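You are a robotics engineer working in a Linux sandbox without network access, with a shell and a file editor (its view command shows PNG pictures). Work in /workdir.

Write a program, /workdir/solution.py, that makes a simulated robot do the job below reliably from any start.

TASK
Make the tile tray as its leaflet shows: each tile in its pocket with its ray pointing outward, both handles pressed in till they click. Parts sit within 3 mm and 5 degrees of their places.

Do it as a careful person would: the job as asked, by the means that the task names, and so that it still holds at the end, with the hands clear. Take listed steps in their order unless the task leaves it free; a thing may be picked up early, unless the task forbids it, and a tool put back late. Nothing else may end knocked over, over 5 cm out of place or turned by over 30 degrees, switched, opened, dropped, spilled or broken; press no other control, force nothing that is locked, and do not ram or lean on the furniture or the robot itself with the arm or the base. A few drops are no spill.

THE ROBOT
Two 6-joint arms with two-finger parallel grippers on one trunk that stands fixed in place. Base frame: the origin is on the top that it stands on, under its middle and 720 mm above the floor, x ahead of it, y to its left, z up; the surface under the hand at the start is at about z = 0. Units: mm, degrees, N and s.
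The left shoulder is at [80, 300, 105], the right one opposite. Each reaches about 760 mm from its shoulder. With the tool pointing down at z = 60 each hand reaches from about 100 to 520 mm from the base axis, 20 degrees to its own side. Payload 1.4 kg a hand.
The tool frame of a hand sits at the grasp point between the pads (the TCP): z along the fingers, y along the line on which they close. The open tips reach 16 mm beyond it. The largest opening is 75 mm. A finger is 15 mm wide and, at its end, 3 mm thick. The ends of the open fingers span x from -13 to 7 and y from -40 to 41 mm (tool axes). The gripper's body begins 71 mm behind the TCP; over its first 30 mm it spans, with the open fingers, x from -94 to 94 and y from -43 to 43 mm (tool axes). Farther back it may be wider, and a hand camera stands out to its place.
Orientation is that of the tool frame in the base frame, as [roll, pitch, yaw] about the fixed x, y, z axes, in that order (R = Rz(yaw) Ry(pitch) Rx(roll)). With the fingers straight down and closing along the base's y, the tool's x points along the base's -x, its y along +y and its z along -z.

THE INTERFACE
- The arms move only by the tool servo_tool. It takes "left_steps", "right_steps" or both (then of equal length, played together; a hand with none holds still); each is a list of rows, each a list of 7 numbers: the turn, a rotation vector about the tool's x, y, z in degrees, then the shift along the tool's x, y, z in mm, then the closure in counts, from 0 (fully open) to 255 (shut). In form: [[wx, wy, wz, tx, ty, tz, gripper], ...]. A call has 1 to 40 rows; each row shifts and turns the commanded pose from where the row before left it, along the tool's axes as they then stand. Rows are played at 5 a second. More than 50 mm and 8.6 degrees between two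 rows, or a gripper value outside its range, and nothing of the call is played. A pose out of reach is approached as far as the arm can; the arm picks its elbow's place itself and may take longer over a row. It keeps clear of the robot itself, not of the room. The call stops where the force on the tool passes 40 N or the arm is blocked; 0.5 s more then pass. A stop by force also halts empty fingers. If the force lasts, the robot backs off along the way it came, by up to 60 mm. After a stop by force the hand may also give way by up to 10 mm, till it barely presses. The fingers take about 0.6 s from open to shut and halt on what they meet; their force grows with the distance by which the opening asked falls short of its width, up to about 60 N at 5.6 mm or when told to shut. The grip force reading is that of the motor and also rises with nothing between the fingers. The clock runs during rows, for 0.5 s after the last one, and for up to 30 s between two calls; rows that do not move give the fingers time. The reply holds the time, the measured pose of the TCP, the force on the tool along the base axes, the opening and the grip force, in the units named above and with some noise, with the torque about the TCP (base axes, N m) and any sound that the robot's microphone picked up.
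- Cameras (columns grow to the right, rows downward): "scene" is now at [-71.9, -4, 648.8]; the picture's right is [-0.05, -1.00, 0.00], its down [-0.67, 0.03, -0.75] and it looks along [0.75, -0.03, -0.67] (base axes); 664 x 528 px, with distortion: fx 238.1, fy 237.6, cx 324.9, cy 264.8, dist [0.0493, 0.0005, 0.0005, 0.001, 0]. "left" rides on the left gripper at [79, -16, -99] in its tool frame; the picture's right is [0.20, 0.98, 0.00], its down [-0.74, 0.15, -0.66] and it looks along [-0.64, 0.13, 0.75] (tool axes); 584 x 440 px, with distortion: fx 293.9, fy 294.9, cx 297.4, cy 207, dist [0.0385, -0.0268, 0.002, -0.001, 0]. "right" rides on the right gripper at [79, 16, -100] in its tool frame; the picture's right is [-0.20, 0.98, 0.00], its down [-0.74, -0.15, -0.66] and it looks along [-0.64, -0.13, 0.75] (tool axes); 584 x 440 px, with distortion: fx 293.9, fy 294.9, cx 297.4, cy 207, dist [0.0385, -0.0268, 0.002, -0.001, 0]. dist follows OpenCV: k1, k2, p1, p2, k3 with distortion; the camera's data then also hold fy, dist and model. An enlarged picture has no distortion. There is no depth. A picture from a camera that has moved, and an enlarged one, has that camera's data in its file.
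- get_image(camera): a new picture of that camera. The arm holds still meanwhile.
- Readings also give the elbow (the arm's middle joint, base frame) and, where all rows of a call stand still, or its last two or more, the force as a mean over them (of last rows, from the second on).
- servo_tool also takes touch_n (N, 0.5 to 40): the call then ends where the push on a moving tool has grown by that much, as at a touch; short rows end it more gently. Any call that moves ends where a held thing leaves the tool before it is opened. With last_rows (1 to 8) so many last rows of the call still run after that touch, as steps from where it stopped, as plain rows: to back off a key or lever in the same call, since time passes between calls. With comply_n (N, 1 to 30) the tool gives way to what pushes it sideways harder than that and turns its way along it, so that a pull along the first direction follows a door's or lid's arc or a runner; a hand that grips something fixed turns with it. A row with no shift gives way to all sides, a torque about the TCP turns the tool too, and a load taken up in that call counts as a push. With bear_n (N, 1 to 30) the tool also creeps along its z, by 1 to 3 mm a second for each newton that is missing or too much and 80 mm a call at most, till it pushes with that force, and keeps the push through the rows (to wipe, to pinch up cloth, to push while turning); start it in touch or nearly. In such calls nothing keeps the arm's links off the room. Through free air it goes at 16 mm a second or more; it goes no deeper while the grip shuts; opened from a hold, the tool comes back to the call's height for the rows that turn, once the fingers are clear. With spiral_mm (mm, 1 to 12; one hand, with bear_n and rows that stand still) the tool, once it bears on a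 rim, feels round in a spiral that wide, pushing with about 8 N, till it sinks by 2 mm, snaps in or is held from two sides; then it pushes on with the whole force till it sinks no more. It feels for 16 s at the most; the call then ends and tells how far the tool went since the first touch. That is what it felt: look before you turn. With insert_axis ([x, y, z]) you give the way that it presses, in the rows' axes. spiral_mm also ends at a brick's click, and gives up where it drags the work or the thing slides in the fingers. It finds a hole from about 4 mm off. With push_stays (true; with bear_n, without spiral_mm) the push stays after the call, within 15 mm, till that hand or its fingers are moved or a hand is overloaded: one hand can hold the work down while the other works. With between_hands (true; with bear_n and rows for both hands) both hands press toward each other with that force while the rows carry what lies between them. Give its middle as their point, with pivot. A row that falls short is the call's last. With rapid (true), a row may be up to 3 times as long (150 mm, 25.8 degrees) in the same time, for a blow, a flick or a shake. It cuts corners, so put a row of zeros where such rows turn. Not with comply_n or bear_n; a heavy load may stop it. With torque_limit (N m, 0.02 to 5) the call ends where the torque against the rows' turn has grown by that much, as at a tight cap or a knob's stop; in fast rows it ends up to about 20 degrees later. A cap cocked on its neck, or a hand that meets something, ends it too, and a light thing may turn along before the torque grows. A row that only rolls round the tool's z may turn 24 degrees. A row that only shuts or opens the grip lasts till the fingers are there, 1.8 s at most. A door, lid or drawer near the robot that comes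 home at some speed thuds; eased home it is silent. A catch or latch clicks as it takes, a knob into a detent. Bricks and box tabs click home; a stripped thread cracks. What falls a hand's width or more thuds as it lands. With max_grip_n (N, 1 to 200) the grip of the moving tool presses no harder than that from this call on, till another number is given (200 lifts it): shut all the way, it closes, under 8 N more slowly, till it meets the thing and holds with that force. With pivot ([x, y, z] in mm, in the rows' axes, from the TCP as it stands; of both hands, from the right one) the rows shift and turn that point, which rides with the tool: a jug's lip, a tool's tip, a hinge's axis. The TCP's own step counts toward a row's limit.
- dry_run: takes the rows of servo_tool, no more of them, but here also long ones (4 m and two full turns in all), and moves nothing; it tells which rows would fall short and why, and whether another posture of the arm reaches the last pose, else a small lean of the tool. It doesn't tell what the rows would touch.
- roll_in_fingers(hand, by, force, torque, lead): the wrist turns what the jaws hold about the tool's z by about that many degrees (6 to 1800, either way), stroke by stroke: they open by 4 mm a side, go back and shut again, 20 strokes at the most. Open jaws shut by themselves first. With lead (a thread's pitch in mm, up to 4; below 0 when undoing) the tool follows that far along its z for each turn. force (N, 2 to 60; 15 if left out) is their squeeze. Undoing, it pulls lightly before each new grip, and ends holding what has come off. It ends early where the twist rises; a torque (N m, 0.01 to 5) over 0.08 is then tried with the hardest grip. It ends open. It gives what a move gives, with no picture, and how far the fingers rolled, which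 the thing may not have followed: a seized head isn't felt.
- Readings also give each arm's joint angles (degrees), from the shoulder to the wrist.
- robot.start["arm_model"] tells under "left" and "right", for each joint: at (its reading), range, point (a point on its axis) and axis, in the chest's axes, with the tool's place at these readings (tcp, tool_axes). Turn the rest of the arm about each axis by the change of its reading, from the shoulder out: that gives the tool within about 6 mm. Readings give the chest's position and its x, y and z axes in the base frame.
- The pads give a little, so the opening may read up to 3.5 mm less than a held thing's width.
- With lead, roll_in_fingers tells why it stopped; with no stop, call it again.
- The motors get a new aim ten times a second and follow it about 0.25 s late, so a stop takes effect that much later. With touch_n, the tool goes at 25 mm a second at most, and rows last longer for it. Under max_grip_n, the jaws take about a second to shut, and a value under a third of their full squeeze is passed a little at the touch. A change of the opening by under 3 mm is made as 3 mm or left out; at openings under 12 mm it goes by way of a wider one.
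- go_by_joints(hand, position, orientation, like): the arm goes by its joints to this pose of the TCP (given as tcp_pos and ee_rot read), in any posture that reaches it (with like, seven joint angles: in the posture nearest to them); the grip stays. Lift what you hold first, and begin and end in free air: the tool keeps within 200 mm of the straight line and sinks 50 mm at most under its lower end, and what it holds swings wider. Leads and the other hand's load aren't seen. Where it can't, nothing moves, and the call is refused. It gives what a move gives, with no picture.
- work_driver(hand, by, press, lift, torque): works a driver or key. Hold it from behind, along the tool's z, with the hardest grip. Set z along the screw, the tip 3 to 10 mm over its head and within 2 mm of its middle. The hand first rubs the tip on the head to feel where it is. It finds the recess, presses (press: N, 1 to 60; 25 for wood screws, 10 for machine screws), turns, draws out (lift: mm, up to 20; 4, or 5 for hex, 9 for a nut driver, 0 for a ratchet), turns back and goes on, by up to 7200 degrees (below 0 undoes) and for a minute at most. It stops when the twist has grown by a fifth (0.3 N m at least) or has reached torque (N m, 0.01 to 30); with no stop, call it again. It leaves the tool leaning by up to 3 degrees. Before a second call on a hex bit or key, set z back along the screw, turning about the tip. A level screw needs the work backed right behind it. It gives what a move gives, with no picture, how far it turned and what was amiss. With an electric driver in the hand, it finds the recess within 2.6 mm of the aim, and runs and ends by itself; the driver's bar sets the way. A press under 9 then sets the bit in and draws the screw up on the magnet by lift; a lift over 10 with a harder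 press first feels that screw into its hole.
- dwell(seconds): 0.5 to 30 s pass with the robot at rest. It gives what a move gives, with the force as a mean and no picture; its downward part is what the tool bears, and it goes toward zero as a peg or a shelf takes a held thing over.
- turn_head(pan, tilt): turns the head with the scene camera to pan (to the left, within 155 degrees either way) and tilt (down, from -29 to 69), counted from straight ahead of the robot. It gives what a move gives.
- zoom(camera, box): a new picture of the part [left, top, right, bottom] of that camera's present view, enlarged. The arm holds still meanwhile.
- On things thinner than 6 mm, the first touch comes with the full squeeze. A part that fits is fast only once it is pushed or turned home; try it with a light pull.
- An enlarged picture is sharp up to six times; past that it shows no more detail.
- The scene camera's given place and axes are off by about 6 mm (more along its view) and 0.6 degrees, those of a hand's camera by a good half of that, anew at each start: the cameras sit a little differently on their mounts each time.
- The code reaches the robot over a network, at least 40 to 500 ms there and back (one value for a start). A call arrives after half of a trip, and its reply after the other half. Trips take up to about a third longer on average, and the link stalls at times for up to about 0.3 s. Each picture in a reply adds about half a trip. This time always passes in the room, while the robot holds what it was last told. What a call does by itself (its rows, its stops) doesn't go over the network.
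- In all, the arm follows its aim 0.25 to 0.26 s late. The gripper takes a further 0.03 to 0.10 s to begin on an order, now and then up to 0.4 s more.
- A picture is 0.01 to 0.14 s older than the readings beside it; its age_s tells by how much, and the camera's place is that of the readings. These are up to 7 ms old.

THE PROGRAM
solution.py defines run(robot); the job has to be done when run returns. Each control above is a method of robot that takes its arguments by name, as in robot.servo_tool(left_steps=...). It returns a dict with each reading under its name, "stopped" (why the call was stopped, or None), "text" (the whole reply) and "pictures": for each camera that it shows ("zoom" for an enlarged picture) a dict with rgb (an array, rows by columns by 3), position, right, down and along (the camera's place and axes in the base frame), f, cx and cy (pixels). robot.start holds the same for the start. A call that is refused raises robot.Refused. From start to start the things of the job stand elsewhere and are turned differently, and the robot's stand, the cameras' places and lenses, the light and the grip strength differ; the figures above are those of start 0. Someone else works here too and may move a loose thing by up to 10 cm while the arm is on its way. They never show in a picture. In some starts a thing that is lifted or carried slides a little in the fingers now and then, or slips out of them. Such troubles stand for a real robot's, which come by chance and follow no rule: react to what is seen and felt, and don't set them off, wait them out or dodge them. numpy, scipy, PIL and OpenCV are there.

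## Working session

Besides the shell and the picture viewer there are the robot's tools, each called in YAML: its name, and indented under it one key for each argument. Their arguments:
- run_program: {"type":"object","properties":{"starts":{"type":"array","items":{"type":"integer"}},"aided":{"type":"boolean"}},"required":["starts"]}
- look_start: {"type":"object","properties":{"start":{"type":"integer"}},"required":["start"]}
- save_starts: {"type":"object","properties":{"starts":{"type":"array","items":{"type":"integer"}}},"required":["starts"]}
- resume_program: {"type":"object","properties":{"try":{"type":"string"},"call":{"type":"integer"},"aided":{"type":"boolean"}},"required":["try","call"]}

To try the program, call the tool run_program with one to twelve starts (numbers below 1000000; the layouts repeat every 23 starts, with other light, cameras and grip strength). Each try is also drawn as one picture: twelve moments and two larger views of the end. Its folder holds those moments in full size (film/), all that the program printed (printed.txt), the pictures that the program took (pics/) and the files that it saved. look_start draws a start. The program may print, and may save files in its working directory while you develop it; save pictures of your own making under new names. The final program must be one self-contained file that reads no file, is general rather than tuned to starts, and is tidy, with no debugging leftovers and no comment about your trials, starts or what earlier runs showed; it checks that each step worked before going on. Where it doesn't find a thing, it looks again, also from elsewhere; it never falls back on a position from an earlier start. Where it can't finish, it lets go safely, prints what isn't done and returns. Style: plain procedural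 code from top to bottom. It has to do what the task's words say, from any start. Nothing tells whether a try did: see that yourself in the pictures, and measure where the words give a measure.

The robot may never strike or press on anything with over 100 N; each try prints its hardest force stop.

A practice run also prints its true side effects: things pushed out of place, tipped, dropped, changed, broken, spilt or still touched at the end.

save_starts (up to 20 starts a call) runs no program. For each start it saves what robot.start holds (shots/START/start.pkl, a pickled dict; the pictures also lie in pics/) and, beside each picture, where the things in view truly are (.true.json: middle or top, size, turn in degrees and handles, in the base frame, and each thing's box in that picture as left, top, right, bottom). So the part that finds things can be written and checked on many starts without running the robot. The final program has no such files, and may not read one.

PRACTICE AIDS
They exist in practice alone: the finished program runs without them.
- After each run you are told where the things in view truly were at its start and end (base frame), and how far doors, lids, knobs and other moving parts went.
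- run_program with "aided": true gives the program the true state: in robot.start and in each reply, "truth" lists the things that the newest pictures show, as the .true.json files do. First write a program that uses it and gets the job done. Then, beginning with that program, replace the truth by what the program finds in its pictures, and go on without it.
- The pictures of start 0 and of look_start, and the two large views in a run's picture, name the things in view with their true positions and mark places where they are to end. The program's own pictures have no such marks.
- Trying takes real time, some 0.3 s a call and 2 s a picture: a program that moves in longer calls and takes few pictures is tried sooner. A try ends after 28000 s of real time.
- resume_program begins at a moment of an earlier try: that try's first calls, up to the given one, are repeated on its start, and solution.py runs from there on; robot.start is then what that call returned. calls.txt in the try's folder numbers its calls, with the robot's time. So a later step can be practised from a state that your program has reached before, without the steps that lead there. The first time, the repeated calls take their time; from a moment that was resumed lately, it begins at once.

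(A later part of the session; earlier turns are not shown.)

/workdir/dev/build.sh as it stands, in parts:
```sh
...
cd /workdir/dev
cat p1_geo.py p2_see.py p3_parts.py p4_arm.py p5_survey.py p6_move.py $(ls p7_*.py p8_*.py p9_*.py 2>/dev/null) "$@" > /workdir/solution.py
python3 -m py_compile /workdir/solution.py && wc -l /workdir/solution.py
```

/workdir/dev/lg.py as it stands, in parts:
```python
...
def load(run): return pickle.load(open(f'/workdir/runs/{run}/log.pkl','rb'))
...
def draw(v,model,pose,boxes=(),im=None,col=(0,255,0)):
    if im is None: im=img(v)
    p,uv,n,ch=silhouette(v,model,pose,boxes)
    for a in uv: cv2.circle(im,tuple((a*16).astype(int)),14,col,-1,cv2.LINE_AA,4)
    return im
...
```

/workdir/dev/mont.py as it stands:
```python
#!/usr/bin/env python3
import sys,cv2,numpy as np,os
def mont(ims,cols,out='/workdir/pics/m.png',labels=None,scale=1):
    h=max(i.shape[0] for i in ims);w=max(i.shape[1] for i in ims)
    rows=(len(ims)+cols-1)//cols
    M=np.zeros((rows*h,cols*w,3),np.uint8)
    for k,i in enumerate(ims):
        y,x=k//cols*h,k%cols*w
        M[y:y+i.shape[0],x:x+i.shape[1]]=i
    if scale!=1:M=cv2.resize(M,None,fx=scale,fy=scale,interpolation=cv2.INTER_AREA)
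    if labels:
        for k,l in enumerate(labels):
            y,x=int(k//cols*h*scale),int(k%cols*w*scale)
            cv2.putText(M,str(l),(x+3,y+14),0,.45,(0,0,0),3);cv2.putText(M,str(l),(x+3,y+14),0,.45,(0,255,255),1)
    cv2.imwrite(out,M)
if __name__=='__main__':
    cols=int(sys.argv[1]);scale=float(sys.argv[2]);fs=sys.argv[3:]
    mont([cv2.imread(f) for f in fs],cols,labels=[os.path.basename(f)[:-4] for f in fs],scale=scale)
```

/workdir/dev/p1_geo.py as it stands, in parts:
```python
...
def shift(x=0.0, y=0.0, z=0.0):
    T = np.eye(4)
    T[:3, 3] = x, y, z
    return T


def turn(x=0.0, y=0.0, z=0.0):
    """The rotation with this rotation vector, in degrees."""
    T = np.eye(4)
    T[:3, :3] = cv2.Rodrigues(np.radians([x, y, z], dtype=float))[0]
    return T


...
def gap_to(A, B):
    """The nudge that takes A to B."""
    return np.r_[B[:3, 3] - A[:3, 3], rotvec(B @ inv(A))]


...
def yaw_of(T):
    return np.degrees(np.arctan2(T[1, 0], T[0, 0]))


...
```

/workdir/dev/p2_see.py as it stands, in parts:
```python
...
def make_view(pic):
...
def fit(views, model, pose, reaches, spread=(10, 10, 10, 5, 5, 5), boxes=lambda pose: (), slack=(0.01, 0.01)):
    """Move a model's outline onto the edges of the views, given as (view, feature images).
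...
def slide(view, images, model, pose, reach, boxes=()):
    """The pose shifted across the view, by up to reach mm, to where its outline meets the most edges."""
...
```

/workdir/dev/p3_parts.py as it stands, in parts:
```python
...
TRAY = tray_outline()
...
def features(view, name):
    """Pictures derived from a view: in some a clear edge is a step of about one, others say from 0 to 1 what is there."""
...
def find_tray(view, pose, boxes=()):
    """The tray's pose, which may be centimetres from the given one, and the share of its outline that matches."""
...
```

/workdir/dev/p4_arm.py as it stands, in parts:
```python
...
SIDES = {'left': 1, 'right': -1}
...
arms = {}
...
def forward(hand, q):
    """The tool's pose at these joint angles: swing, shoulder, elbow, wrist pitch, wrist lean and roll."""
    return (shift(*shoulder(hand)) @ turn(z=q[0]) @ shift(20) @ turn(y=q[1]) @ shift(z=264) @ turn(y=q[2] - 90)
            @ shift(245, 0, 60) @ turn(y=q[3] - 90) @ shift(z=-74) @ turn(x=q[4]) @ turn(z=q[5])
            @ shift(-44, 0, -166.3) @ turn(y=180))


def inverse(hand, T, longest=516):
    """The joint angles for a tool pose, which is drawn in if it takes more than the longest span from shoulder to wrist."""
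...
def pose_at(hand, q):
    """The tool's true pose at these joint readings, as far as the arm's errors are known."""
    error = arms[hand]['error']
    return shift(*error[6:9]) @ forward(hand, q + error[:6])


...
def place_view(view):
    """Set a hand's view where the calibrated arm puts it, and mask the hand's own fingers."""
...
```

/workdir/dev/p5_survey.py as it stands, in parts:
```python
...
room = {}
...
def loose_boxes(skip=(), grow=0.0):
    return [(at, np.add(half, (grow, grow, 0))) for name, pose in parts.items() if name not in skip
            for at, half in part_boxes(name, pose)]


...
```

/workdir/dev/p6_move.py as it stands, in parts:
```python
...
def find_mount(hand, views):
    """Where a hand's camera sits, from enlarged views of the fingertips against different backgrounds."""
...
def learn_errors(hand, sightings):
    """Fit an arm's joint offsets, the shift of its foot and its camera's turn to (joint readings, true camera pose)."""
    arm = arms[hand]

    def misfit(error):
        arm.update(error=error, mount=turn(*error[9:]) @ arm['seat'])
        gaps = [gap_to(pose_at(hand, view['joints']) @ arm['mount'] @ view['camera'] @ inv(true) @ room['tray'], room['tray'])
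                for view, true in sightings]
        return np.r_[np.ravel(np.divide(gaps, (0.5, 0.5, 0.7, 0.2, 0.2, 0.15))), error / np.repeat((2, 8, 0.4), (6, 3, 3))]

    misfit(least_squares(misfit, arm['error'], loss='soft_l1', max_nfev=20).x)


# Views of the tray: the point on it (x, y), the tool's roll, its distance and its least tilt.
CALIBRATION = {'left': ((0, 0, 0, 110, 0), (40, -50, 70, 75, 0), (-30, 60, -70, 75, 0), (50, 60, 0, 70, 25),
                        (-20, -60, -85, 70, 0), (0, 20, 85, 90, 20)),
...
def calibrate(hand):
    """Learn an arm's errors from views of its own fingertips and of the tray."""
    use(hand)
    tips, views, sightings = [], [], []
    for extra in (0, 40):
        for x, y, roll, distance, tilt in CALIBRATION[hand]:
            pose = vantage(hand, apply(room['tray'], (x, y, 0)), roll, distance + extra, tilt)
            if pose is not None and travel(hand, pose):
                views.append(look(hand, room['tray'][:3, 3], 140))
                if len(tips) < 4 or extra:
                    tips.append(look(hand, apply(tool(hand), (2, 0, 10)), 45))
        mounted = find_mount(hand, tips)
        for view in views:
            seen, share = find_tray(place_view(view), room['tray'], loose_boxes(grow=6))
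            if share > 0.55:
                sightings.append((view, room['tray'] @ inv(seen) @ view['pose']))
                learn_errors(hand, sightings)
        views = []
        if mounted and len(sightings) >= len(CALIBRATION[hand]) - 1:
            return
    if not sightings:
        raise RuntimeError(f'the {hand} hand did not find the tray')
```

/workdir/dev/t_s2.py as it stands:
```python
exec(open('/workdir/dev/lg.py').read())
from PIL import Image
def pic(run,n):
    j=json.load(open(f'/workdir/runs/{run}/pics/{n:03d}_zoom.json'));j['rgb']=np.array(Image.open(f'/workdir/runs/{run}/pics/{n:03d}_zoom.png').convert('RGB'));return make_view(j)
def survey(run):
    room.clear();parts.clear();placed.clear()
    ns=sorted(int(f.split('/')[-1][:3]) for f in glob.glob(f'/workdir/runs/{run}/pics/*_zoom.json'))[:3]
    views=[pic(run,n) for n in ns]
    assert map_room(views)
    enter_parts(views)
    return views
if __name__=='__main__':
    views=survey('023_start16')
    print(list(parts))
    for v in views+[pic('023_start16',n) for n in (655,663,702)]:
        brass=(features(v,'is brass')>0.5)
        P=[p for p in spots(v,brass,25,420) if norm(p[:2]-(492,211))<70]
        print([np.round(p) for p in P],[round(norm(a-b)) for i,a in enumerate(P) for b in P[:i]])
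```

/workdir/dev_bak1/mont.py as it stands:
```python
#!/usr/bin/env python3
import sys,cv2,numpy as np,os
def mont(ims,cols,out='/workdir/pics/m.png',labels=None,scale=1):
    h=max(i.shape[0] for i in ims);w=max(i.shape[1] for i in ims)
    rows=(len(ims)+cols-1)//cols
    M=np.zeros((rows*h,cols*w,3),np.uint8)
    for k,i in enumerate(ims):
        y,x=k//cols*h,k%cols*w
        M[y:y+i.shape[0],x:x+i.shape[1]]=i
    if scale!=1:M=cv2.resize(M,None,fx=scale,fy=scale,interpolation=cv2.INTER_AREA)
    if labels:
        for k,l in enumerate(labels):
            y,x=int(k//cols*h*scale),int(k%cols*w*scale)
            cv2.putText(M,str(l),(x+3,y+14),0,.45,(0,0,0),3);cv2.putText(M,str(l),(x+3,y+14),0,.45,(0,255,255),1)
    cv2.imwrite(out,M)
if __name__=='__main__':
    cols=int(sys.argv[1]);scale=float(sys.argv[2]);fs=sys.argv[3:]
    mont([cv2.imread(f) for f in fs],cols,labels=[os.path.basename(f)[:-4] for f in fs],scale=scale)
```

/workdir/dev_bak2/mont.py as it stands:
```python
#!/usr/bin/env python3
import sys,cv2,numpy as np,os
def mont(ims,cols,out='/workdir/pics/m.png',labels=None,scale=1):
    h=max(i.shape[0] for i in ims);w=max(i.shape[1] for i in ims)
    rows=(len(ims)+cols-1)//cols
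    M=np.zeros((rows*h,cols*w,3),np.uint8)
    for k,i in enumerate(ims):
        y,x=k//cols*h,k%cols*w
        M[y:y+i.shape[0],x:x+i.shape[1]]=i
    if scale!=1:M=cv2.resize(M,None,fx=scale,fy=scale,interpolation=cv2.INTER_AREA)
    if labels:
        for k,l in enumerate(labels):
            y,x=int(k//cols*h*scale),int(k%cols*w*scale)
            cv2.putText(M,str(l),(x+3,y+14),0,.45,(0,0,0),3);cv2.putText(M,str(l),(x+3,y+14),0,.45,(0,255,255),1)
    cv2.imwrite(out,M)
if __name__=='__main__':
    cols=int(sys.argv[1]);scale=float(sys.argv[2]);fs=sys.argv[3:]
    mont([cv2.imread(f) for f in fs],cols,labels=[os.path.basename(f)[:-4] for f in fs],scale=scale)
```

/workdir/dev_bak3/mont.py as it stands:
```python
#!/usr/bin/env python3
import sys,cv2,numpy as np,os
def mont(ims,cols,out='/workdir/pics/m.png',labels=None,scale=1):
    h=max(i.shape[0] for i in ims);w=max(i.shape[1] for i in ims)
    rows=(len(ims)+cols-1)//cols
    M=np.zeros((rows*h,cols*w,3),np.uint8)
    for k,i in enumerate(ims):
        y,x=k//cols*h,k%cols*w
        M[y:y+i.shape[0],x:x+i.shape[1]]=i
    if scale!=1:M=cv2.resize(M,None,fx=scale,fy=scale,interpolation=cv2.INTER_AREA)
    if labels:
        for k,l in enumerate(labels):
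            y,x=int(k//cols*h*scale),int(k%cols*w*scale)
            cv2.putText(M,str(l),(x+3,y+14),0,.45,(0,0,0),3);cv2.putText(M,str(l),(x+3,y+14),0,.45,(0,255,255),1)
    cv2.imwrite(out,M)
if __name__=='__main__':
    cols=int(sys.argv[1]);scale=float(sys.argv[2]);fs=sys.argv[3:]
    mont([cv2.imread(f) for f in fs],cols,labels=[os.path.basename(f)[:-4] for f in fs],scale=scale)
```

View /workdir/runs/032_start61/film.png

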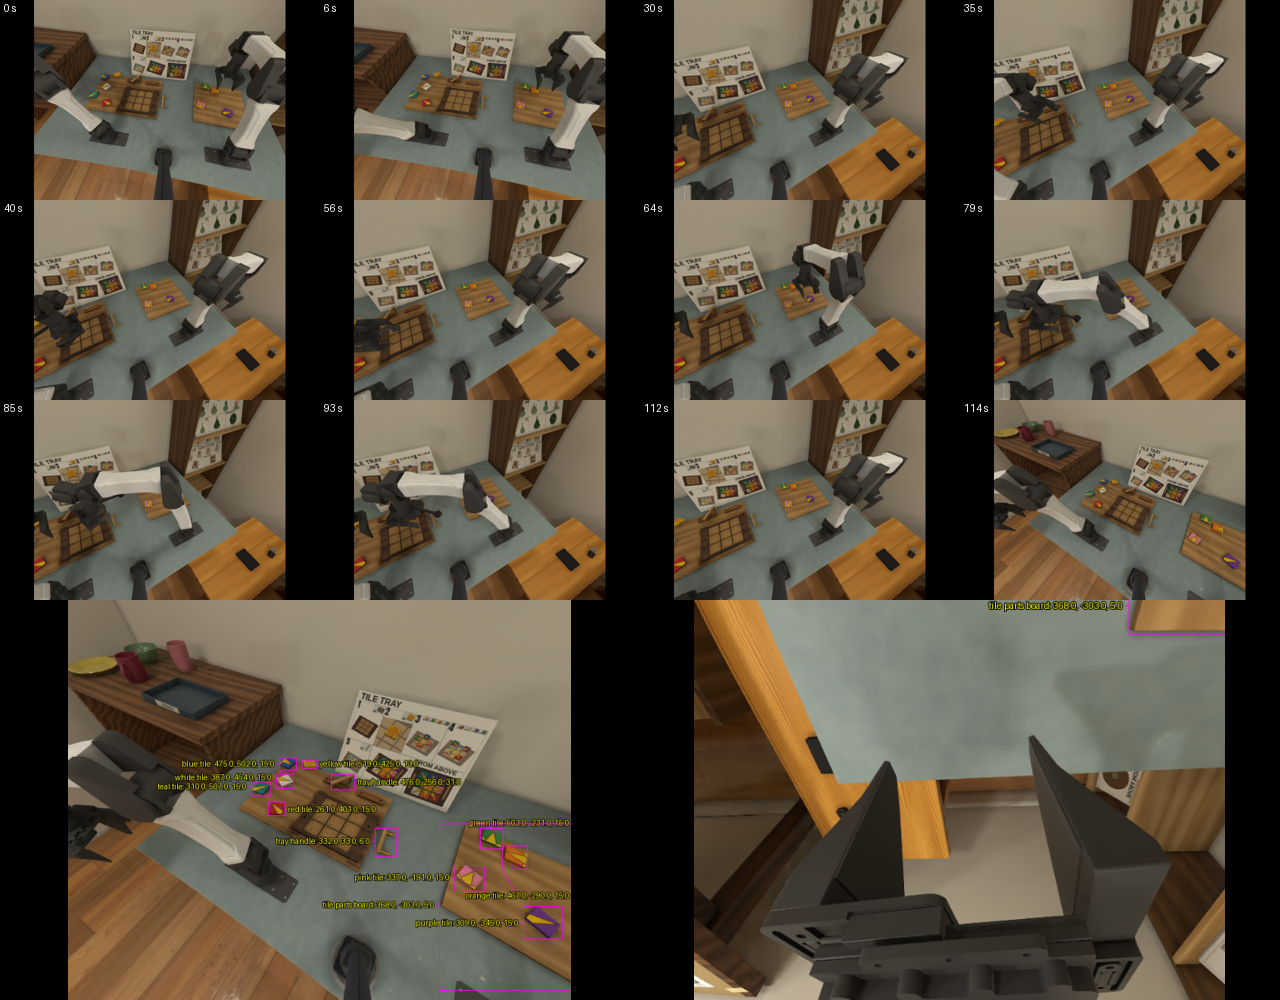

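```bash
cd /workdir; P=runs/032_start61/pics; python3 dev/mont.py 4 0.55 $P/037_zoom.png $P/041_zoom.png $P/044_zoom.png $P/048_zoom.png $P/051_zoom.png $P/055_zoom.png $P/058_zoom.png $P/062_zoom.png $P/038_zoom.png $P/042_zoom.png $P/014_zoom.png $P/017_zoom.png; cat dev/lg.py; cat $P/037_zoom.json
```

```text
import time,pickle,sys,glob,json,copy
for f in sorted(glob.glob('/workdir/dev/p[0-9]_*.py')): exec(open(f).read())
from mont import mont
np.set_printoptions(precision=2,suppress=True,linewidth=200)
def load(run): return pickle.load(open(f'/workdir/runs/{run}/log.pkl','rb'))
def unview(e):
    v=dict(e['view']);v['rgb']=cv2.imdecode(v.pop('jpg'),1)[:,:,::-1].astype(np.float32);v['hidden']=cv2.imdecode(v.pop('hid'),0);return v
def restore(L,e):
    st=copy.deepcopy(e['state'])
    for k,d in (('arms',arms),('room',room),('parts',parts),('placed',placed)):
        d.clear();d.update(st.get(k,{}))
    link['reply']=[x for x in L if 'reply' in x and x['n']<=e['n'] and 'left_tcp_pos' in x['reply']][-1]['reply']
def at(L,n):
    e=[x for x in L if 'view' in x and x['n']<=n][-1];restore(L,e);return unview(e)
def img(v): return np.clip(v['rgb'],0,255).astype(np.uint8)[:,:,::-1].copy()
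def draw(v,model,pose,boxes=(),im=None,col=(0,255,0)):
    if im is None: im=img(v)
    p,uv,n,ch=silhouette(v,model,pose,boxes)
    for a in uv: cv2.circle(im,tuple((a*16).astype(int)),14,col,-1,cv2.LINE_AA,4)
    return im
def calls(L,a,b):
    for x in L:
        if 'reply' in x and a<=x['n']<=b:
            r=x['reply'];k=x['kw'];h='left' if 'left_steps' in k or k.get('camera')=='left' else 'right'
            print(x['n'],x['call'],h,len(k.get(h+'_steps',[])),r.get('time'),r.get(h+'_tcp_pos'),r.get(h+'_ee_rot'),r.get(h+'_wrist_force'),r.get(h+'_finger_gap'),r.get('stopped'),{a:b for a,b in k.items() if 'steps' not in a and a not in('camera','box')})
{"position": [209.6, 26.3, 199.9], "right": [-0.7865, 0.6096, 0.0988], "down": [0.2822, 0.2124, 0.9355], "along": [0.5495, 0.7636, -0.3391], "f": 381.8, "cx": 289.6, "cy": 269.0, "age_s": 0.034}
```

View /workdir/pics/m.png

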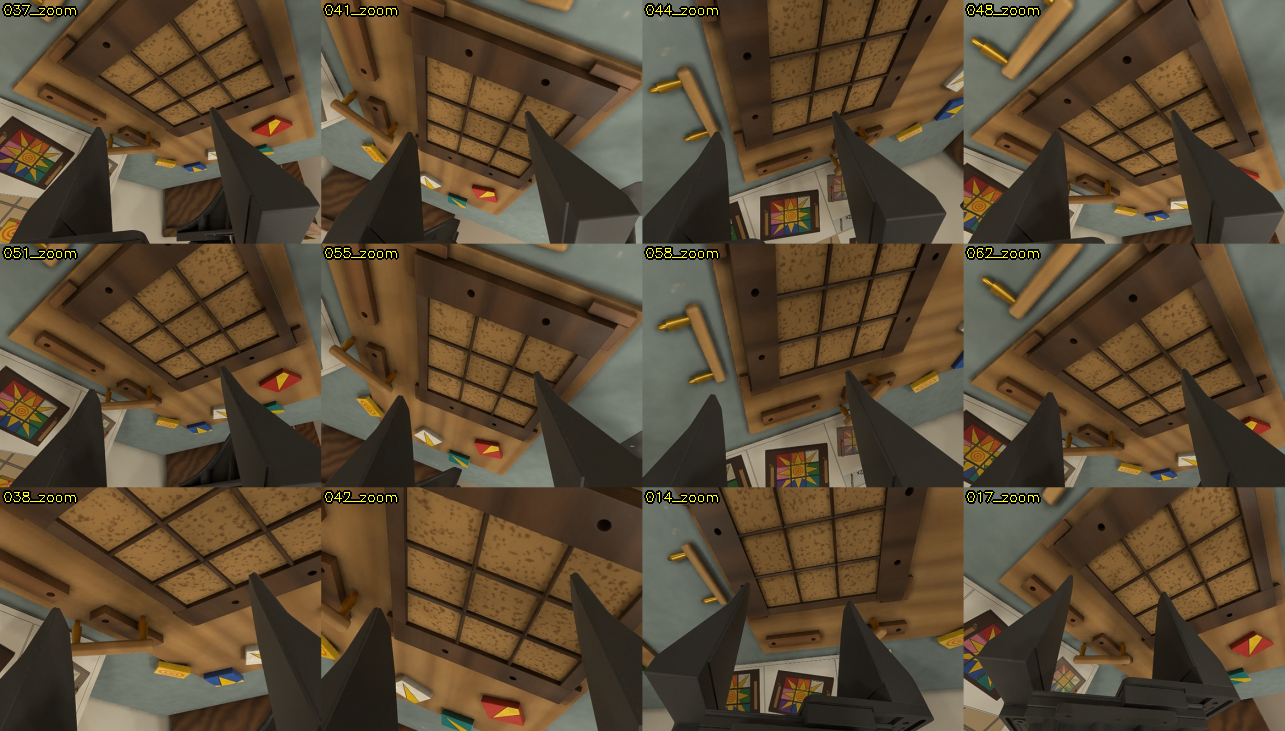

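```bash
cd /workdir/dev; cat > t_61.py <<'E'
exec(open('/workdir/dev/t_s2.py').read().split("if __name__")[0])
run='032_start61'
survey(run)
print(room['tray'][:3,3],yaw_of(room['tray']))
ims=[]
for n in (37,41,44,48,51,55,58,62):
    v=pic(run,n)
    v['hidden']=cv2.dilate((v['rgb'].max(2)-v['rgb'].min(2)<14).astype(np.uint8)*(np.arange(440)[:,None]>200).astype(np.uint8),np.ones((9,9)))
    seen,share=find_tray(v,room['tray'],loose_boxes(grow=6))
    pair=(v,[features(v,'dark')])
    best=(None,0)
    for dz in (-30,-15,0,15,30):
        for tilt in (-6,-3,0,3,6):
            c=v['pose']
            g=c@turn(x=tilt)@inv(c)@shift(z=dz)@room['tray']
            g=slide(*pair,TRAY,g,45,())
            best=max(best,fit([pair],TRAY,g,(8,6,4,3,2,1.5,1,1)),key=lambda f:f[1])
    cam=room['tray']@inv(best[0])@v['pose']
    print(n,round(share,2),gap_to(room['tray'],seen),'| wide',round(best[1],2),gap_to(room['tray'],best[0]),'in cam',inv(v['pose'])[:3,:3]@gap_to(room['tray'],best[0])[:3],inv(v['pose'])[:3,:3]@gap_to(room['tray'],best[0])[3:])
    im=draw(v,TRAY,room['tray'],col=(0,0,255));draw(v,TRAY,best[0],im=im);ims.append(im)
mont(ims[:4],2,scale=1)
E
python3 t_61.py
```

```text
[312. 190.  24.] -0.45790094414166027Traceback (most recent call last):
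  File "/workdir/dev/t_61.py", line 8, in <module>
    v['hidden']=cv2.dilate((v['rgb'].max(2)-v['rgb'].min(2)<14).astype(np.uint8)*(np.arange(440)[:,None]>200).astype(np.uint8),np.ones((9,9)))
                           ~~~~~~~~~~~~~~~~~~~~~~~~~~~~~~~~~~~~~~~~~~~~~~~~~~~~~^~~~~~~~~~~~~~~~~~~~~~~~~~~~~~~~~~~~~~~~~~~~~~
ValueError: operands could not be broadcast together with shapes (443,584) (440,1) 
```

View /workdir/pics/m.png

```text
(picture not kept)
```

```bash
cd /workdir/dev; sed -i "s/np.arange(440)/np.arange(len(v['rgb']))/" t_61.py; time python3 t_61.py
```

```text
[312. 190.  24.] -0.45790094414166027
37 0.38 [-13.82  17.73  15.88   5.1    0.75   0.28] | wide 0.92 [-13.67  37.5   17.44   6.19   0.48   0.86] in cam [35.34 20.42 15.21] [-4.49  2.65  3.48]
41 0.33 [ 1.5  25.67 28.33  4.31  1.01  1.68] | wide 0.95 [-15.45  37.88  20.41   6.17   0.51   0.78] in cam [ 2.12 37.9  25.48] [-6.08 -1.39  0.2 ]
44 0.28 [-5.77 16.32  9.82  2.49 -3.22 -4.04] | wide 0.5 [37.2  29.11 22.74  5.73 -0.82  0.  ] in cam [36.33 27.39 26.07] [-0.73  3.67  4.42]
48 0.43 [-13.44  18.18  12.49   5.92   0.49   0.36] | wide 0.9 [-13.55  33.67  14.4    6.16   0.53   0.48] in cam [32.36 19.34 10.17] [-4.49  2.75  3.29]
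51 0.42 [-10.53   7.68  15.58   4.88   0.07  -0.13] | wide 0.89 [-10.79  39.    19.68   6.2    0.43   0.5 ] in cam [34.07 23.92 17.09] [-4.58  2.31  3.55]
55 0.33 [-15.23  -4.    16.38  -4.85  -0.93  -1.07] | wide 0.96 [-15.56  41.38  22.52   6.15   0.47   0.79] in cam [ 1.35 40.9  28.04] [-6.06 -1.37  0.21]
58 0.32 [-5.73 17.11 13.24  1.73 -2.59 -2.8 ] | wide 0.96 [-11.27  33.55  23.35   6.04  -0.02   0.53] in cam [ 40.52  -2.38 -12.28] [0.24 3.92 4.62]
62 0.43 [-13.17  21.74  13.18   5.73   0.32   0.25] | wide 0.9 [-13.56  37.08  15.65   6.18   0.57   0.52] in cam [34.51 21.61 12.06] [-4.48  2.78  3.31]
real	0m20.330s
user	0m20.999s
sys	0m0.884s
```

View /workdir/pics/m.png

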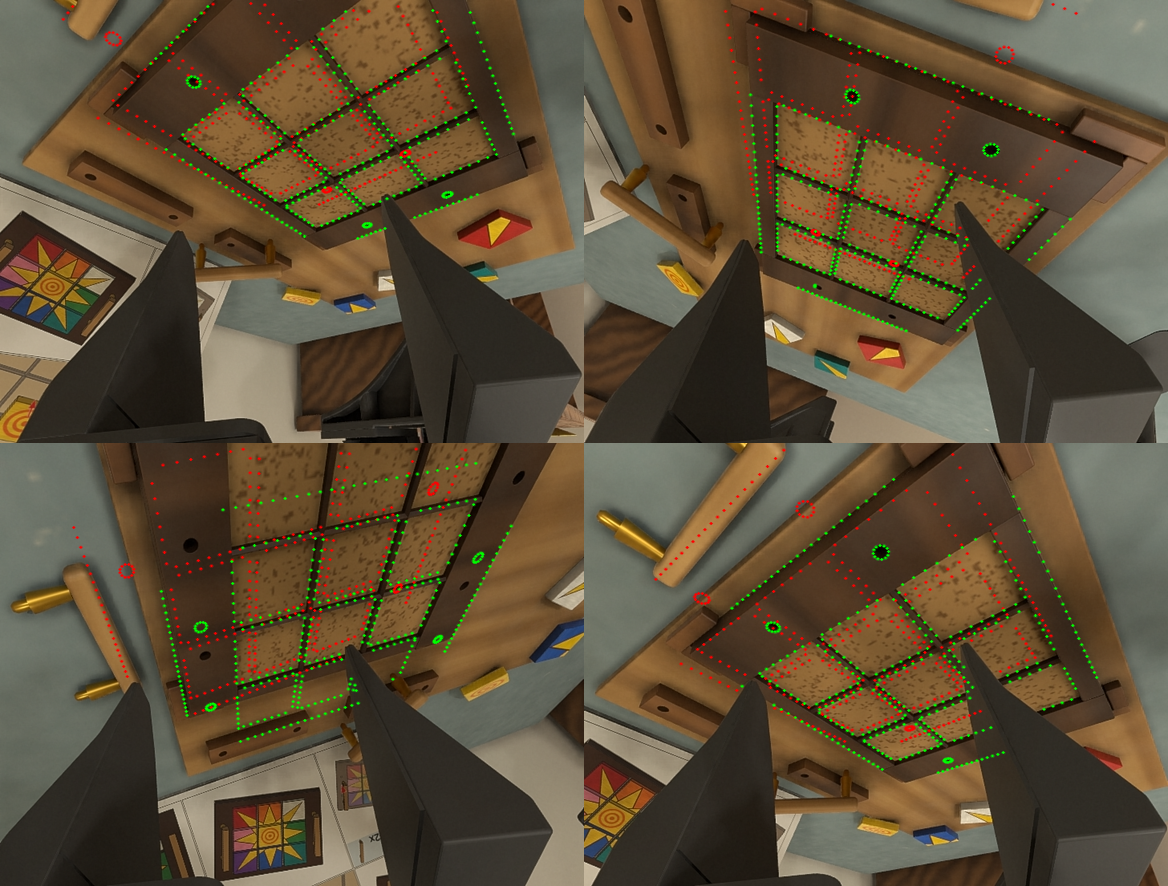

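```bash
cd /workdir/dev; nproc; cat > t_errs.py <<'E'
exec(open('/workdir/dev/lg.py').read())
import os
for d in sorted(glob.glob('/workdir/runs/0[23]*_start*/log.pkl')):
    run=d.split('/')[-2]
    if run[:3] not in ('022','030'): continue
    try: L=load(run)
    except Exception as e: print(run,e); continue
    st=[x for x in L if 'state' in x][-1]['state']['arms']
    print(run,*[np.round(st[h]['error'][:9],1) for h in SIDES])
E
python3 t_errs.py
```

```text
2
022_start24 [  0.7   0.2   1.5  -4.5  -1.   -1.6 -32.8  -8.3   8.1] [  0.4  -0.2   1.2   0.8  -1.    3.1 -12.9  -0.6   1.4]
022_start25 [ 0.2 -0.1  1.8 -2.6  0.6  2.  -2.4 -1.1  9.4] [-0.5 -0.3  0.8  1.3  0.4  0.5  5.8  1.  -0.1]
022_start26 [  0.1  -0.4  -0.3  -4.1  -0.9   0.4 -23.3  -4.1   0.4] [-1.  -0.1  0.6  2.1  1.4  4.7 -0.9 -2.1 -0.9]
022_start27 [ 0.5 -0.3  0.6 -3.3 -0.5 -0.9 -9.3  5.3  4.4] [ 0.1 -0.3  0.8 -1.5 -0.5  2.7 -5.2 10.2  0.1]
022_start28 [ -0.1   0.1   1.7  -1.8   1.9   0.2 -11.4  -5.    8.5] [ 0.5  0.1  0.4  1.8 -1.9 -2.5 -4.1 -1.3 -0.8]
022_start30 [ -0.3  -0.7   1.   -3.6   0.5  -1.2 -13.2   1.6   4.2] [ 0.3  0.2 -0.1  0.8 -1.8  3.4 -2.2  7.9  0.5]
022_start32 [  0.    0.1   1.   -3.8   2.6  -0.2 -15.5  -3.    8. ] [-0.6 -0.1  0.7  1.3  1.   3.1  2.7  5.   0.7]
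022_start34 [ 0.2 -0.3  1.3 -2.2 -1.5 -2.4 -1.6  8.2  7. ] [-0.  -0.2  0.9 -1.3 -1.7 -0.6 -7.4 11.   3.3]
022_start46 [ 0.2 -0.2  3.1  0.5  0.3  1.1  8.  -0.4 11.1] [ -0.9  -0.3  -0.3  -2.8   3.5   0.9 -22.   -3.8  -0.2]
022_start52 [ -0.5  -0.6   0.5  -1.7   0.6   2.  -16.7   2.9   2. ] [  0.6  -0.5   0.2   1.2  -2.4  -0.8 -11.3   3.9  -1.7]
022_start54 [ 0.1 -0.2  0.7  1.   0.2  1.4 -3.3 -5.2  2.3] [  0.2  -0.3   1.   -2.9  -0.6   2.3 -21.5  -1.5   0.5]
022_start56 [-0.2 -0.6  2.6 -1.   0.6  0.6 -6.7  8.3  8.7] [ -0.4   0.4   0.4   1.2  -0.4  -0.6 -13.9  10.8   1.6]
030_start104 [-0.5  0.2  0.6 -2.6 -0.2  1.5 -9.3 -8.5  5.3] [-1.6 -0.5  0.7  1.9  0.1 -2.4 -4.4 -7.  -1.6]
030_start105 [ 0.9 -0.3  1.5 -2.1 -0.4 -1.5 -1.  -0.7  7.4] [ 0.2  0.3  1.6  0.7 -0.5  0.3  9.  -0.1  3.8]
030_start106 [ -0.7  -0.2   0.6  -3.2   1.7  -1.1 -33.4  -6.    4.2] [ -0.1  -0.1   0.9   1.   -1.9   2.7 -22.2   2.6   2.5]
030_start107 [ 0.6 -0.1  1.  -3.1 -0.7  0.4 -7.6  4.5  7. ] [ 0.4  0.3  1.4  3.7 -3.2  0.6 21.5  9.7  2.9]
030_start108 [ 0.4  0.2  2.1 -1.2 -0.5  0.4  1.  -2.  10.3] [-0.6  0.5  0.4  1.9  0.1 -0.7  1.7 -0.7  2. ]
030_start109 [ 0.1 -0.5  0.9 -1.9 -0.8  1.2 -9.9  5.1  3.9] [-0.8 -0.3  0.5  0.4  1.4 -3.4 -7.2  1.4 -0.7]
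030_start110 [ 0.4 -0.5  2.7  1.8  0.7 -1.2 12.6  0.9  8. ] [-0.2 -0.1  0.2  0.6  0.5  1.9 -5.8  6.  -1.6]
030_start111 [  1.2   0.2   1.7  -0.5  -1.9   3.7 -10.6   4.5   8.2] [ 0.3  0.1  0.8  2.3 -0.1 -0.2 -2.9  1.5  1.7]
030_start112 [ 0.1 -0.5  1.8 -2.7  0.2 -2.9 -6.8  4.2  6.4] [-0.2  1.   0.4  1.7 -0.2  2.8  4.9  8.4  2.4]
030_start113 [ 0.3 -0.5  1.6 -1.4 -1.4  4.   3.   7.7  6.5] [-0.5 -0.   0.8  1.2 -0.6  1.3  2.9  5.2  0.1]
030_start114 [ -0.1  -0.    0.   -2.2   0.8   2.1 -20.3  -4.6   3.1] [ 0.2 -0.2  1.1  0.7 -1.7 -0.1 -9.2 -1.9 -0.2]
030_start115 [-0.6 -0.4  3.3  0.5  0.3  1.1 15.1  1.7 10.8] [ -1.1  -0.1  -0.4  -2.7   3.2   0.7 -21.   -2.6   0.3]
```

```bash
cd /workdir/dev; python3 - <<'E'
s=open('p6_move.py').read()
old='''# Views of the tray: the point on it (x, y), the tool's roll, its distance and its least tilt.
'''
new='''def sight_tray(view, least):
    """A hand's view with its camera's true pose, in a list that is empty unless that share of the tray's outline matches."""
    seen, share = find_tray(place_view(view), room['tray'], loose_boxes(grow=6))
    return [(view, room['tray'] @ inv(seen) @ view['pose'])] if share > least else []


def guess_errors(hand, views):
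    """Get a first idea of an arm's errors: try its wrist off by some degrees till a view shows the tray clearly."""
    for wrist in sorted(((pitch, lean) for pitch in range(-9, 10, 3) for lean in (0, -4, 4)), key=norm):
        arms[hand]['error'][3:5] = wrist
        for view in views:
            sightings = sight_tray(view, 0.72)
            if sightings:
                learn_errors(hand, sightings)
                return
    arms[hand]['error'][3:5] = 0


'''+old
assert old in s
s=s.replace(old,new)
old='''        for view in views:
            seen, share = find_tray(place_view(view), room['tray'], loose_boxes(grow=6))
            if share > 0.55:
                sightings.append((view, room['tray'] @ inv(seen) @ view['pose']))
                learn_errors(hand, sightings)
'''
new='''        if not sightings:
            guess_errors(hand, views)
        for view in views:
            sightings += sight_tray(view, 0.55)
            if sightings:
                learn_errors(hand, sightings)
'''
assert old in s
s=s.replace(old,new)
s=s.replace('''to (joint readings, true camera pose)."""''','''to sightings (view, true camera pose)."""''')
open('p6_move.py','w').write(s)
E
grep -n "def learn_errors" -A3 p6_move.py
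cat > t_seed.py <<'E'
exec(open('/workdir/dev/t_s2.py').read().split("if __name__")[0])
CAM={}
for h,sg in SIDES.items():
    CAM[h]=make_view(dict(position=[79,-16*sg,-99.5],right=[.2*sg,.98,0],down=[-.74,.15*sg,-.66],along=[-.64,.13*sg,.75],rgb=np.zeros((2,2,3)),f=1,cx=0,cy=0))['pose']
def calib_pics(run):
    calls=[l.split()[-1] for l in open(f'/workdir/runs/{run}/calls.txt')]
    ns=sorted(int(f.split('/')[-1][:3]) for f in glob.glob(f'/workdir/runs/{run}/pics/*_zoom.json'))[3:21]
    V=[pic(run,n) for n in ns]
    return {'left':([V[i] for i in (0,2,4,6,8,9)],[V[i] for i in (1,3,5,7)]),'right':(V[10:18:2],V[11:18:2])}
def prep(hand,v,extra):
    T=v['pose']@inv(CAM[hand]); q=inverse(hand,T)
    v=dict(v,hand=hand,gap=74.9,camera=inv(forward(hand,q))@v['pose'],joints=q-extra)
    return v
def trial(hand,views,tips,extra,comp):
    arms[hand]=dict(error=np.zeros(12),mount=np.eye(4))
    views=[prep(hand,v,extra) for v in views];tips=[place_view(prep(hand,v,extra)) for v in tips]
    m=find_mount(hand,tips)
    t=time.time();guess_errors(hand,views);t=time.time()-t
    S=[]
    for view in views:
        S+=sight_tray(view,0.55)
        if S: learn_errors(hand,S)
    res=[gap_to(pose_at(hand,v['joints'])@arms[hand]['mount']@v['camera']@inv(true)@room['tray'],room['tray']) for v,true in S]
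    return m,len(S),round(t,1),np.round(arms[hand]['error'][:9],1),np.round(np.abs(res).max(0),1) if S else None
if __name__=='__main__':
    for run in sys.argv[1:]:
        survey(run);P=calib_pics(run)
        for hand in SIDES:
            print(run,hand,*trial(hand,*P[hand],np.zeros(6),0),flush=True)
E
python3 t_seed.py 032_start61 032_start58
```

```text
167:def learn_errors(hand, sightings):
168-    """Fit an arm's joint offsets, the shift of its foot and its camera's turn to sightings (view, true camera pose)."""
169-    arm = arms[hand]
170-
032_start61 left True 6 0.1 [-0.2 -0.   0.5 -2.6 -0.6  0.5 -6.5 -4.   4.9] [1.  1.  0.2 0.3 0.1 0.2]
032_start61 right True 4 3.1 [-1.  -0.1  1.   4.3 -2.8  1.5 10.5  3.8 -0.4] [1.3 1.  0.7 0.  0.1 0.3]Traceback (most recent call last):
  File "/workdir/dev/t_seed.py", line 27, in <module>
    survey(run);P=calib_pics(run)
    ~~~~~~^^^^^
  File "<string>", line 10, in survey
  File "<string>", line 30, in enter_parts
KeyError: 'holds'
```

```bash
cd /workdir/dev; cat > t_seed2.py <<'E'
exec(open('/workdir/dev/t_seed.py').read().split("if __name__")[0])
rng=np.random.default_rng(int(sys.argv[1]))
runs=sorted(d.split('/')[-1] for d in glob.glob('/workdir/runs/03[12]_start*'))[int(sys.argv[1])::2]
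for run in runs:
    arms.clear();survey(run);P=calib_pics(run)
    for hand in SIDES:
        a=trial(hand,*P[hand],np.zeros(6),0)
        e=np.r_[0,0,0,np.clip(np.sign(a[3][3]+a[3][2]+.01)*rng.uniform(5,7)-a[3][3]-a[3][2],-4,4),rng.uniform(-2.5,2.5),rng.uniform(-3,3)]
        b=trial(hand,*P[hand],e,0)
        print(run,hand,a[:3],a[4].max() if a[1] else None,a[3][2:6],'| +',np.round(e[3:],1),b[:3],b[4].max() if b[1] else None,flush=True)
E
(OMP_NUM_THREADS=1 python3 t_seed2.py 0 > /tmp/s0.txt 2>&1 &  OMP_NUM_THREADS=1 python3 t_seed2.py 1 > /tmp/s1.txt 2>&1; wait); cat /tmp/s0.txt /tmp/s1.txt
```

```text
Traceback (most recent call last):
  File "/workdir/dev/t_seed2.py", line 1, in <module>
    exec(open('/workdir/dev/t_seed.py').read().split("if __name__")[0])
    ~~~~^^^^^^^^^^^^^^^^^^^^^^^^^^^^^^^^^^^^^^^^^^^^^^^^^^^^^^^^^^^^^^^
  File "<string>", line 1
    exec(open('/workdir/dev/t_s2.py').read().split("
                                                   ^
SyntaxError: unterminated string literal (detected at line 1)
Traceback (most recent call last):
  File "/workdir/dev/t_seed2.py", line 1, in <module>
    exec(open('/workdir/dev/t_seed.py').read().split("if __name__")[0])
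    ~~~~^^^^^^^^^^^^^^^^^^^^^^^^^^^^^^^^^^^^^^^^^^^^^^^^^^^^^^^^^^^^^^^
  File "<string>", line 1
    exec(open('/workdir/dev/t_s2.py').read().split("
                                                   ^
SyntaxError: unterminated string literal (detected at line 1)
```

```bash
cd /workdir/dev; sed -i '1s/.*/exec(open("\/workdir\/dev\/t_seed.py").read().rsplit("if __name__",1)[0])/' t_seed2.py
(OMP_NUM_THREADS=1 python3 t_seed2.py 0 > /tmp/s0.txt 2>&1 &  OMP_NUM_THREADS=1 python3 t_seed2.py 1 > /tmp/s1.txt 2>&1; wait); cat /tmp/s0.txt /tmp/s1.txt | sed 's/np.True_/T/g; s/np.False_/F/g; s/03._start//'
```

```text
48 left (T, 6, 0.1) 0.9 [ 1.7 -2.5  0.5  1.5] | + [-4.  -1.2 -2.8] (T, 6, 0.2) 1.0
48 right (T, 4, 0.1) 1.2 [0.8 1.4 0.3 0.4] | + [2.8 1.6 2.5] (T, 4, 0.5) 1.2
50 left (T, 6, 0.1) 1.9 [ 0.4 -3.  -0.5 -0.7] | + [-3.6  1.1  0.3] (T, 6, 0.1) 1.9
50 right (T, 4, 0.1) 1.3 [ 0.1 -1.  -0.7  2.4] | + [-4.   1.6 -3. ] (T, 4, 0.1) 1.3
53 left (T, 6, 0.1) 2.5 [ 0.7 -3.4  0.6 -0.7] | + [-4.  -2.3  1.4] (T, 6, 0.1) 2.5
53 right (T, 4, 0.2) 0.9 [ 0.8  0.8 -1.7  2.9] | + [3.8 1.8 0.2] (T, 4, 0.3) 0.9
57 left (T, 6, 0.1) 1.7 [ 0.6 -1.4 -1.4 -2.3] | + [-4.  -0.4 -2.8] (T, 6, 0.1) 1.7
57 right (T, 4, 0.1) 0.7 [ 0.4 -1.2 -2.4 -1.1] | + [-4.   0.9  0.9] (T, 4, 0.1) 0.7
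70 left (T, 6, 0.1) 1.6 [ 1.7 -4.8 -0.9 -1.2] | + [-3.1 -0.6  3. ] (T, 6, 0.6) 1.6
70 right (T, 4, 0.4) 1.6 [ 0.5  1.4 -0.7  3.6] | + [4.  0.9 0.9] (T, 4, 2.9) 1.6
77 left (T, 6, 0.1) 1.7 [1.5 0.4 0.3 1.4] | + [ 4.  -0.6 -2.2] (T, 6, 0.8) 1.7
77 right (T, 4, 0.1) 1.6 [ 0.7 -2.6 -0.5  2.8] | + [-4.   0.1 -1.1] (T, 4, 0.1) 1.6
58 left (T, 6, 0.1) 1.0 [ 1.  -2.9 -0.3  1.7] | + [-4.   1.9  2.6] (T, 6, 0.7) 1.0
58 right (T, 4, 0.1) 1.3 [ 0.5  1.7  0.4 -2. ] | + [ 3.5  0.4 -1.1] (T, 4, 0.1) 1.3
60 left (T, 6, 0.1) 1.1 [ 1.4 -4.1  1.8 -1.2] | + [-3.5 -0.8 -0.7] (T, 6, 0.1) 1.1
60 right (T, 4, 0.1) 0.9 [ 0.7  1.2 -1.7  3.1] | + [ 4.  -1.4  0.7] (T, 4, 0.5) 1.0
62 left (T, 6, 0.1) 1.2 [ 2.1 -1.3 -0.3  0.7] | + [4.  1.7 1.7] (T, 6, 0.2) 1.1
62 right (T, 4, 0.1) 1.8 [ 0.4  2.2  0.1 -1.1] | + [ 2.9  1.9 -2.6] (T, 4, 0.4) 1.8
64 left (T, 6, 0.1) 1.4 [ 2.3  2.2  0.8 -1.1] | + [ 1.2 -1.7 -0.3] (T, 6, 0.1) 1.4
64 right (T, 4, 0.1) 1.4 [0.3 0.5 0.9 2. ] | + [ 4.  -1.3 -2.7] (T, 4, 0.2) 1.4
66 left (T, 6, 0.1) 1.1 [ 1.5 -2.5  0.3 -2.9] | + [-4.  -1.5 -2.5] (T, 6, 0.1) 1.1
66 right (T, 4, 0.5) 1.6 [ 1.2  1.9 -0.1  3.2] | + [ 3.1 -1.   1. ] (T, 4, 2.9) 1.6
68 left (T, 6, 0.1) 2.0 [ 0.3 -2.4  0.8  2.1] | + [-3.3  2.2 -0.8] (T, 6, 0.1) 2.0
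68 right (T, 4, 0.1) 0.9 [ 1.3 -0.  -1.5 -0.2] | + [3.9 0.6 2.6] (T, 4, 0.5) 1.0
49 left (T, 6, 0.1) 1.2 [-0.1 -4.3 -0.9  0.8] | + [-1.6  2.3 -2.1] (T, 6, 0.2) 1.2
49 right (T, 4, 0.2) 0.9 [0.5 1.9 1.4 4.8] | + [ 4.  -0.9 -0.5] (T, 4, 0.5) 0.9
51 left (T, 6, 0.1) 1.4 [ 1.6 -1.8  1.7  0.3] | + [-4.  -0.5  0.3] (T, 6, 0.1) 1.4
51 right (T, 4, 0.1) 2.0 [ 0.2  1.9 -2.1 -2.3] | + [3.  1.3 0.2] (T, 4, 0.3) 2.0
55 left (T, 6, 0.1) 0.9 [ 1.  -3.7  2.6 -0.5] | + [-3.   1.4 -1.2] (T, 6, 0.3) 0.9
55 right (T, 4, 0.2) 1.2 [0.8 1.4 0.8 2.9] | + [ 3.7 -1.8 -0.6] (T, 4, 3.1) 1.2
69 left (T, 6, 0.1) 0.9 [3.  0.7 0.3 0.5] | + [ 1.7 -1.2  1.5] (T, 6, 0.2) 0.9
69 right (T, 4, 0.1) 1.0 [-0.  -2.7  3.4  0.7] | + [-2.9 -0.1  2.9] (T, 4, 0.1) 1.0
75 left (T, 6, 0.1) 1.6 [-0.8 -0.6  0.6  2. ] | + [-4.   1.1  0.2] (T, 6, 2.0) 1.6
75 right (T, 3, 0.4) 0.5 [-0.   0.7 -1.6 -0.7] | + [ 4.  -1.7  2.8] (T, 3, 3.0) 0.5
79 left (T, 6, 0.1) 1.7 [ 2.8 -1.3  0.8  0.6] | + [ 4.  -1.9  0.7] (T, 6, 0.4) 1.8
79 right (T, 4, 0.1) 2.1 [ 0.4  1.  -0.2 -0.5] | + [4.  0.6 2.5] (T, 4, 0.1) 2.0
59 left (T, 6, 0.1) 1.8 [ 0.7 -1.4 -0.4 -1.1] | + [-4.   0.1 -0.2] (T, 6, 0.3) 1.8
59 right (T, 4, 0.1) 1.7 [ 1.5  1.2 -0.5  0.2] | + [2.4 0.7 2.1] (T, 4, 0.7) 1.8
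61 left (T, 6, 0.1) 1.0 [ 0.5 -2.6 -0.6  0.5] | + [-4.  -1.2  2. ] (T, 6, 0.9) 1.0
61 right (T, 4, 3.0) 1.3 [ 1.   4.3 -2.8  1.5] | + [0.7 0.1 1.5] (T, 4, 3.1) 1.3
63 left (T, 6, 0.1) 1.7 [ 1.7 -2.7 -0.9  1. ] | + [-4.   1.6  1.1] (T, 6, 0.4) 1.7
63 right (T, 4, 0.1) 1.1 [ 0.8  0.4  1.6 -2.8] | + [ 4.  -1.5  1.8] (T, 4, 1.2) 1.2
65 left (T, 6, 0.1) 1.0 [ 1.5 -0.3 -1.8  4.3] | + [ 4.  -2.1  2.1] (T, 6, 1.6) 1.1
65 right (T, 4, 0.2) 1.3 [ 0.4  2.9  0.2 -0.2] | + [ 3.4  1.9 -0.2] (T, 4, 2.7) 1.3
67 left (T, 6, 0.1) 1.7 [ 1.2 -1.1 -1.5  4.2] | + [ 4.  -2.5  0.9] (T, 3, 0.4) 1.8
67 right (F, 3, 0.1) 7.6 [ 0.3 -0.2 -0.6  4.4] | + [ 4.   1.7 -1.3] (F, 2, 0.2) 0.5
```

```bash
cd /workdir; head -44 runs/032_start67/calls.txt | awk '{printf "%s:%s ",$1,$4}'; echo; P=runs/032_start67/pics; F=$(ls $P/*_zoom.png | sed -n 4,27p); python3 dev/mont.py 6 0.36 $F
```

```text
1:servo_tool 2:servo_tool 3:turn_head 4:zoom 5:turn_head 6:zoom 7:turn_head 8:zoom 9:servo_tool 10:servo_tool 11:zoom 12:zoom 13:servo_tool 14:zoom 15:zoom 16:servo_tool 17:zoom 18:zoom 19:servo_tool 20:zoom 21:zoom 22:servo_tool 23:zoom 24:servo_tool 25:zoom 26:servo_tool 27:zoom 28:zoom 29:servo_tool 30:zoom 31:zoom 32:servo_tool 33:zoom 34:zoom 35:servo_tool 36:zoom 37:zoom 38:servo_tool 39:zoom 40:zoom 41:servo_tool 42:zoom 43:zoom 44:servo_tool 
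```

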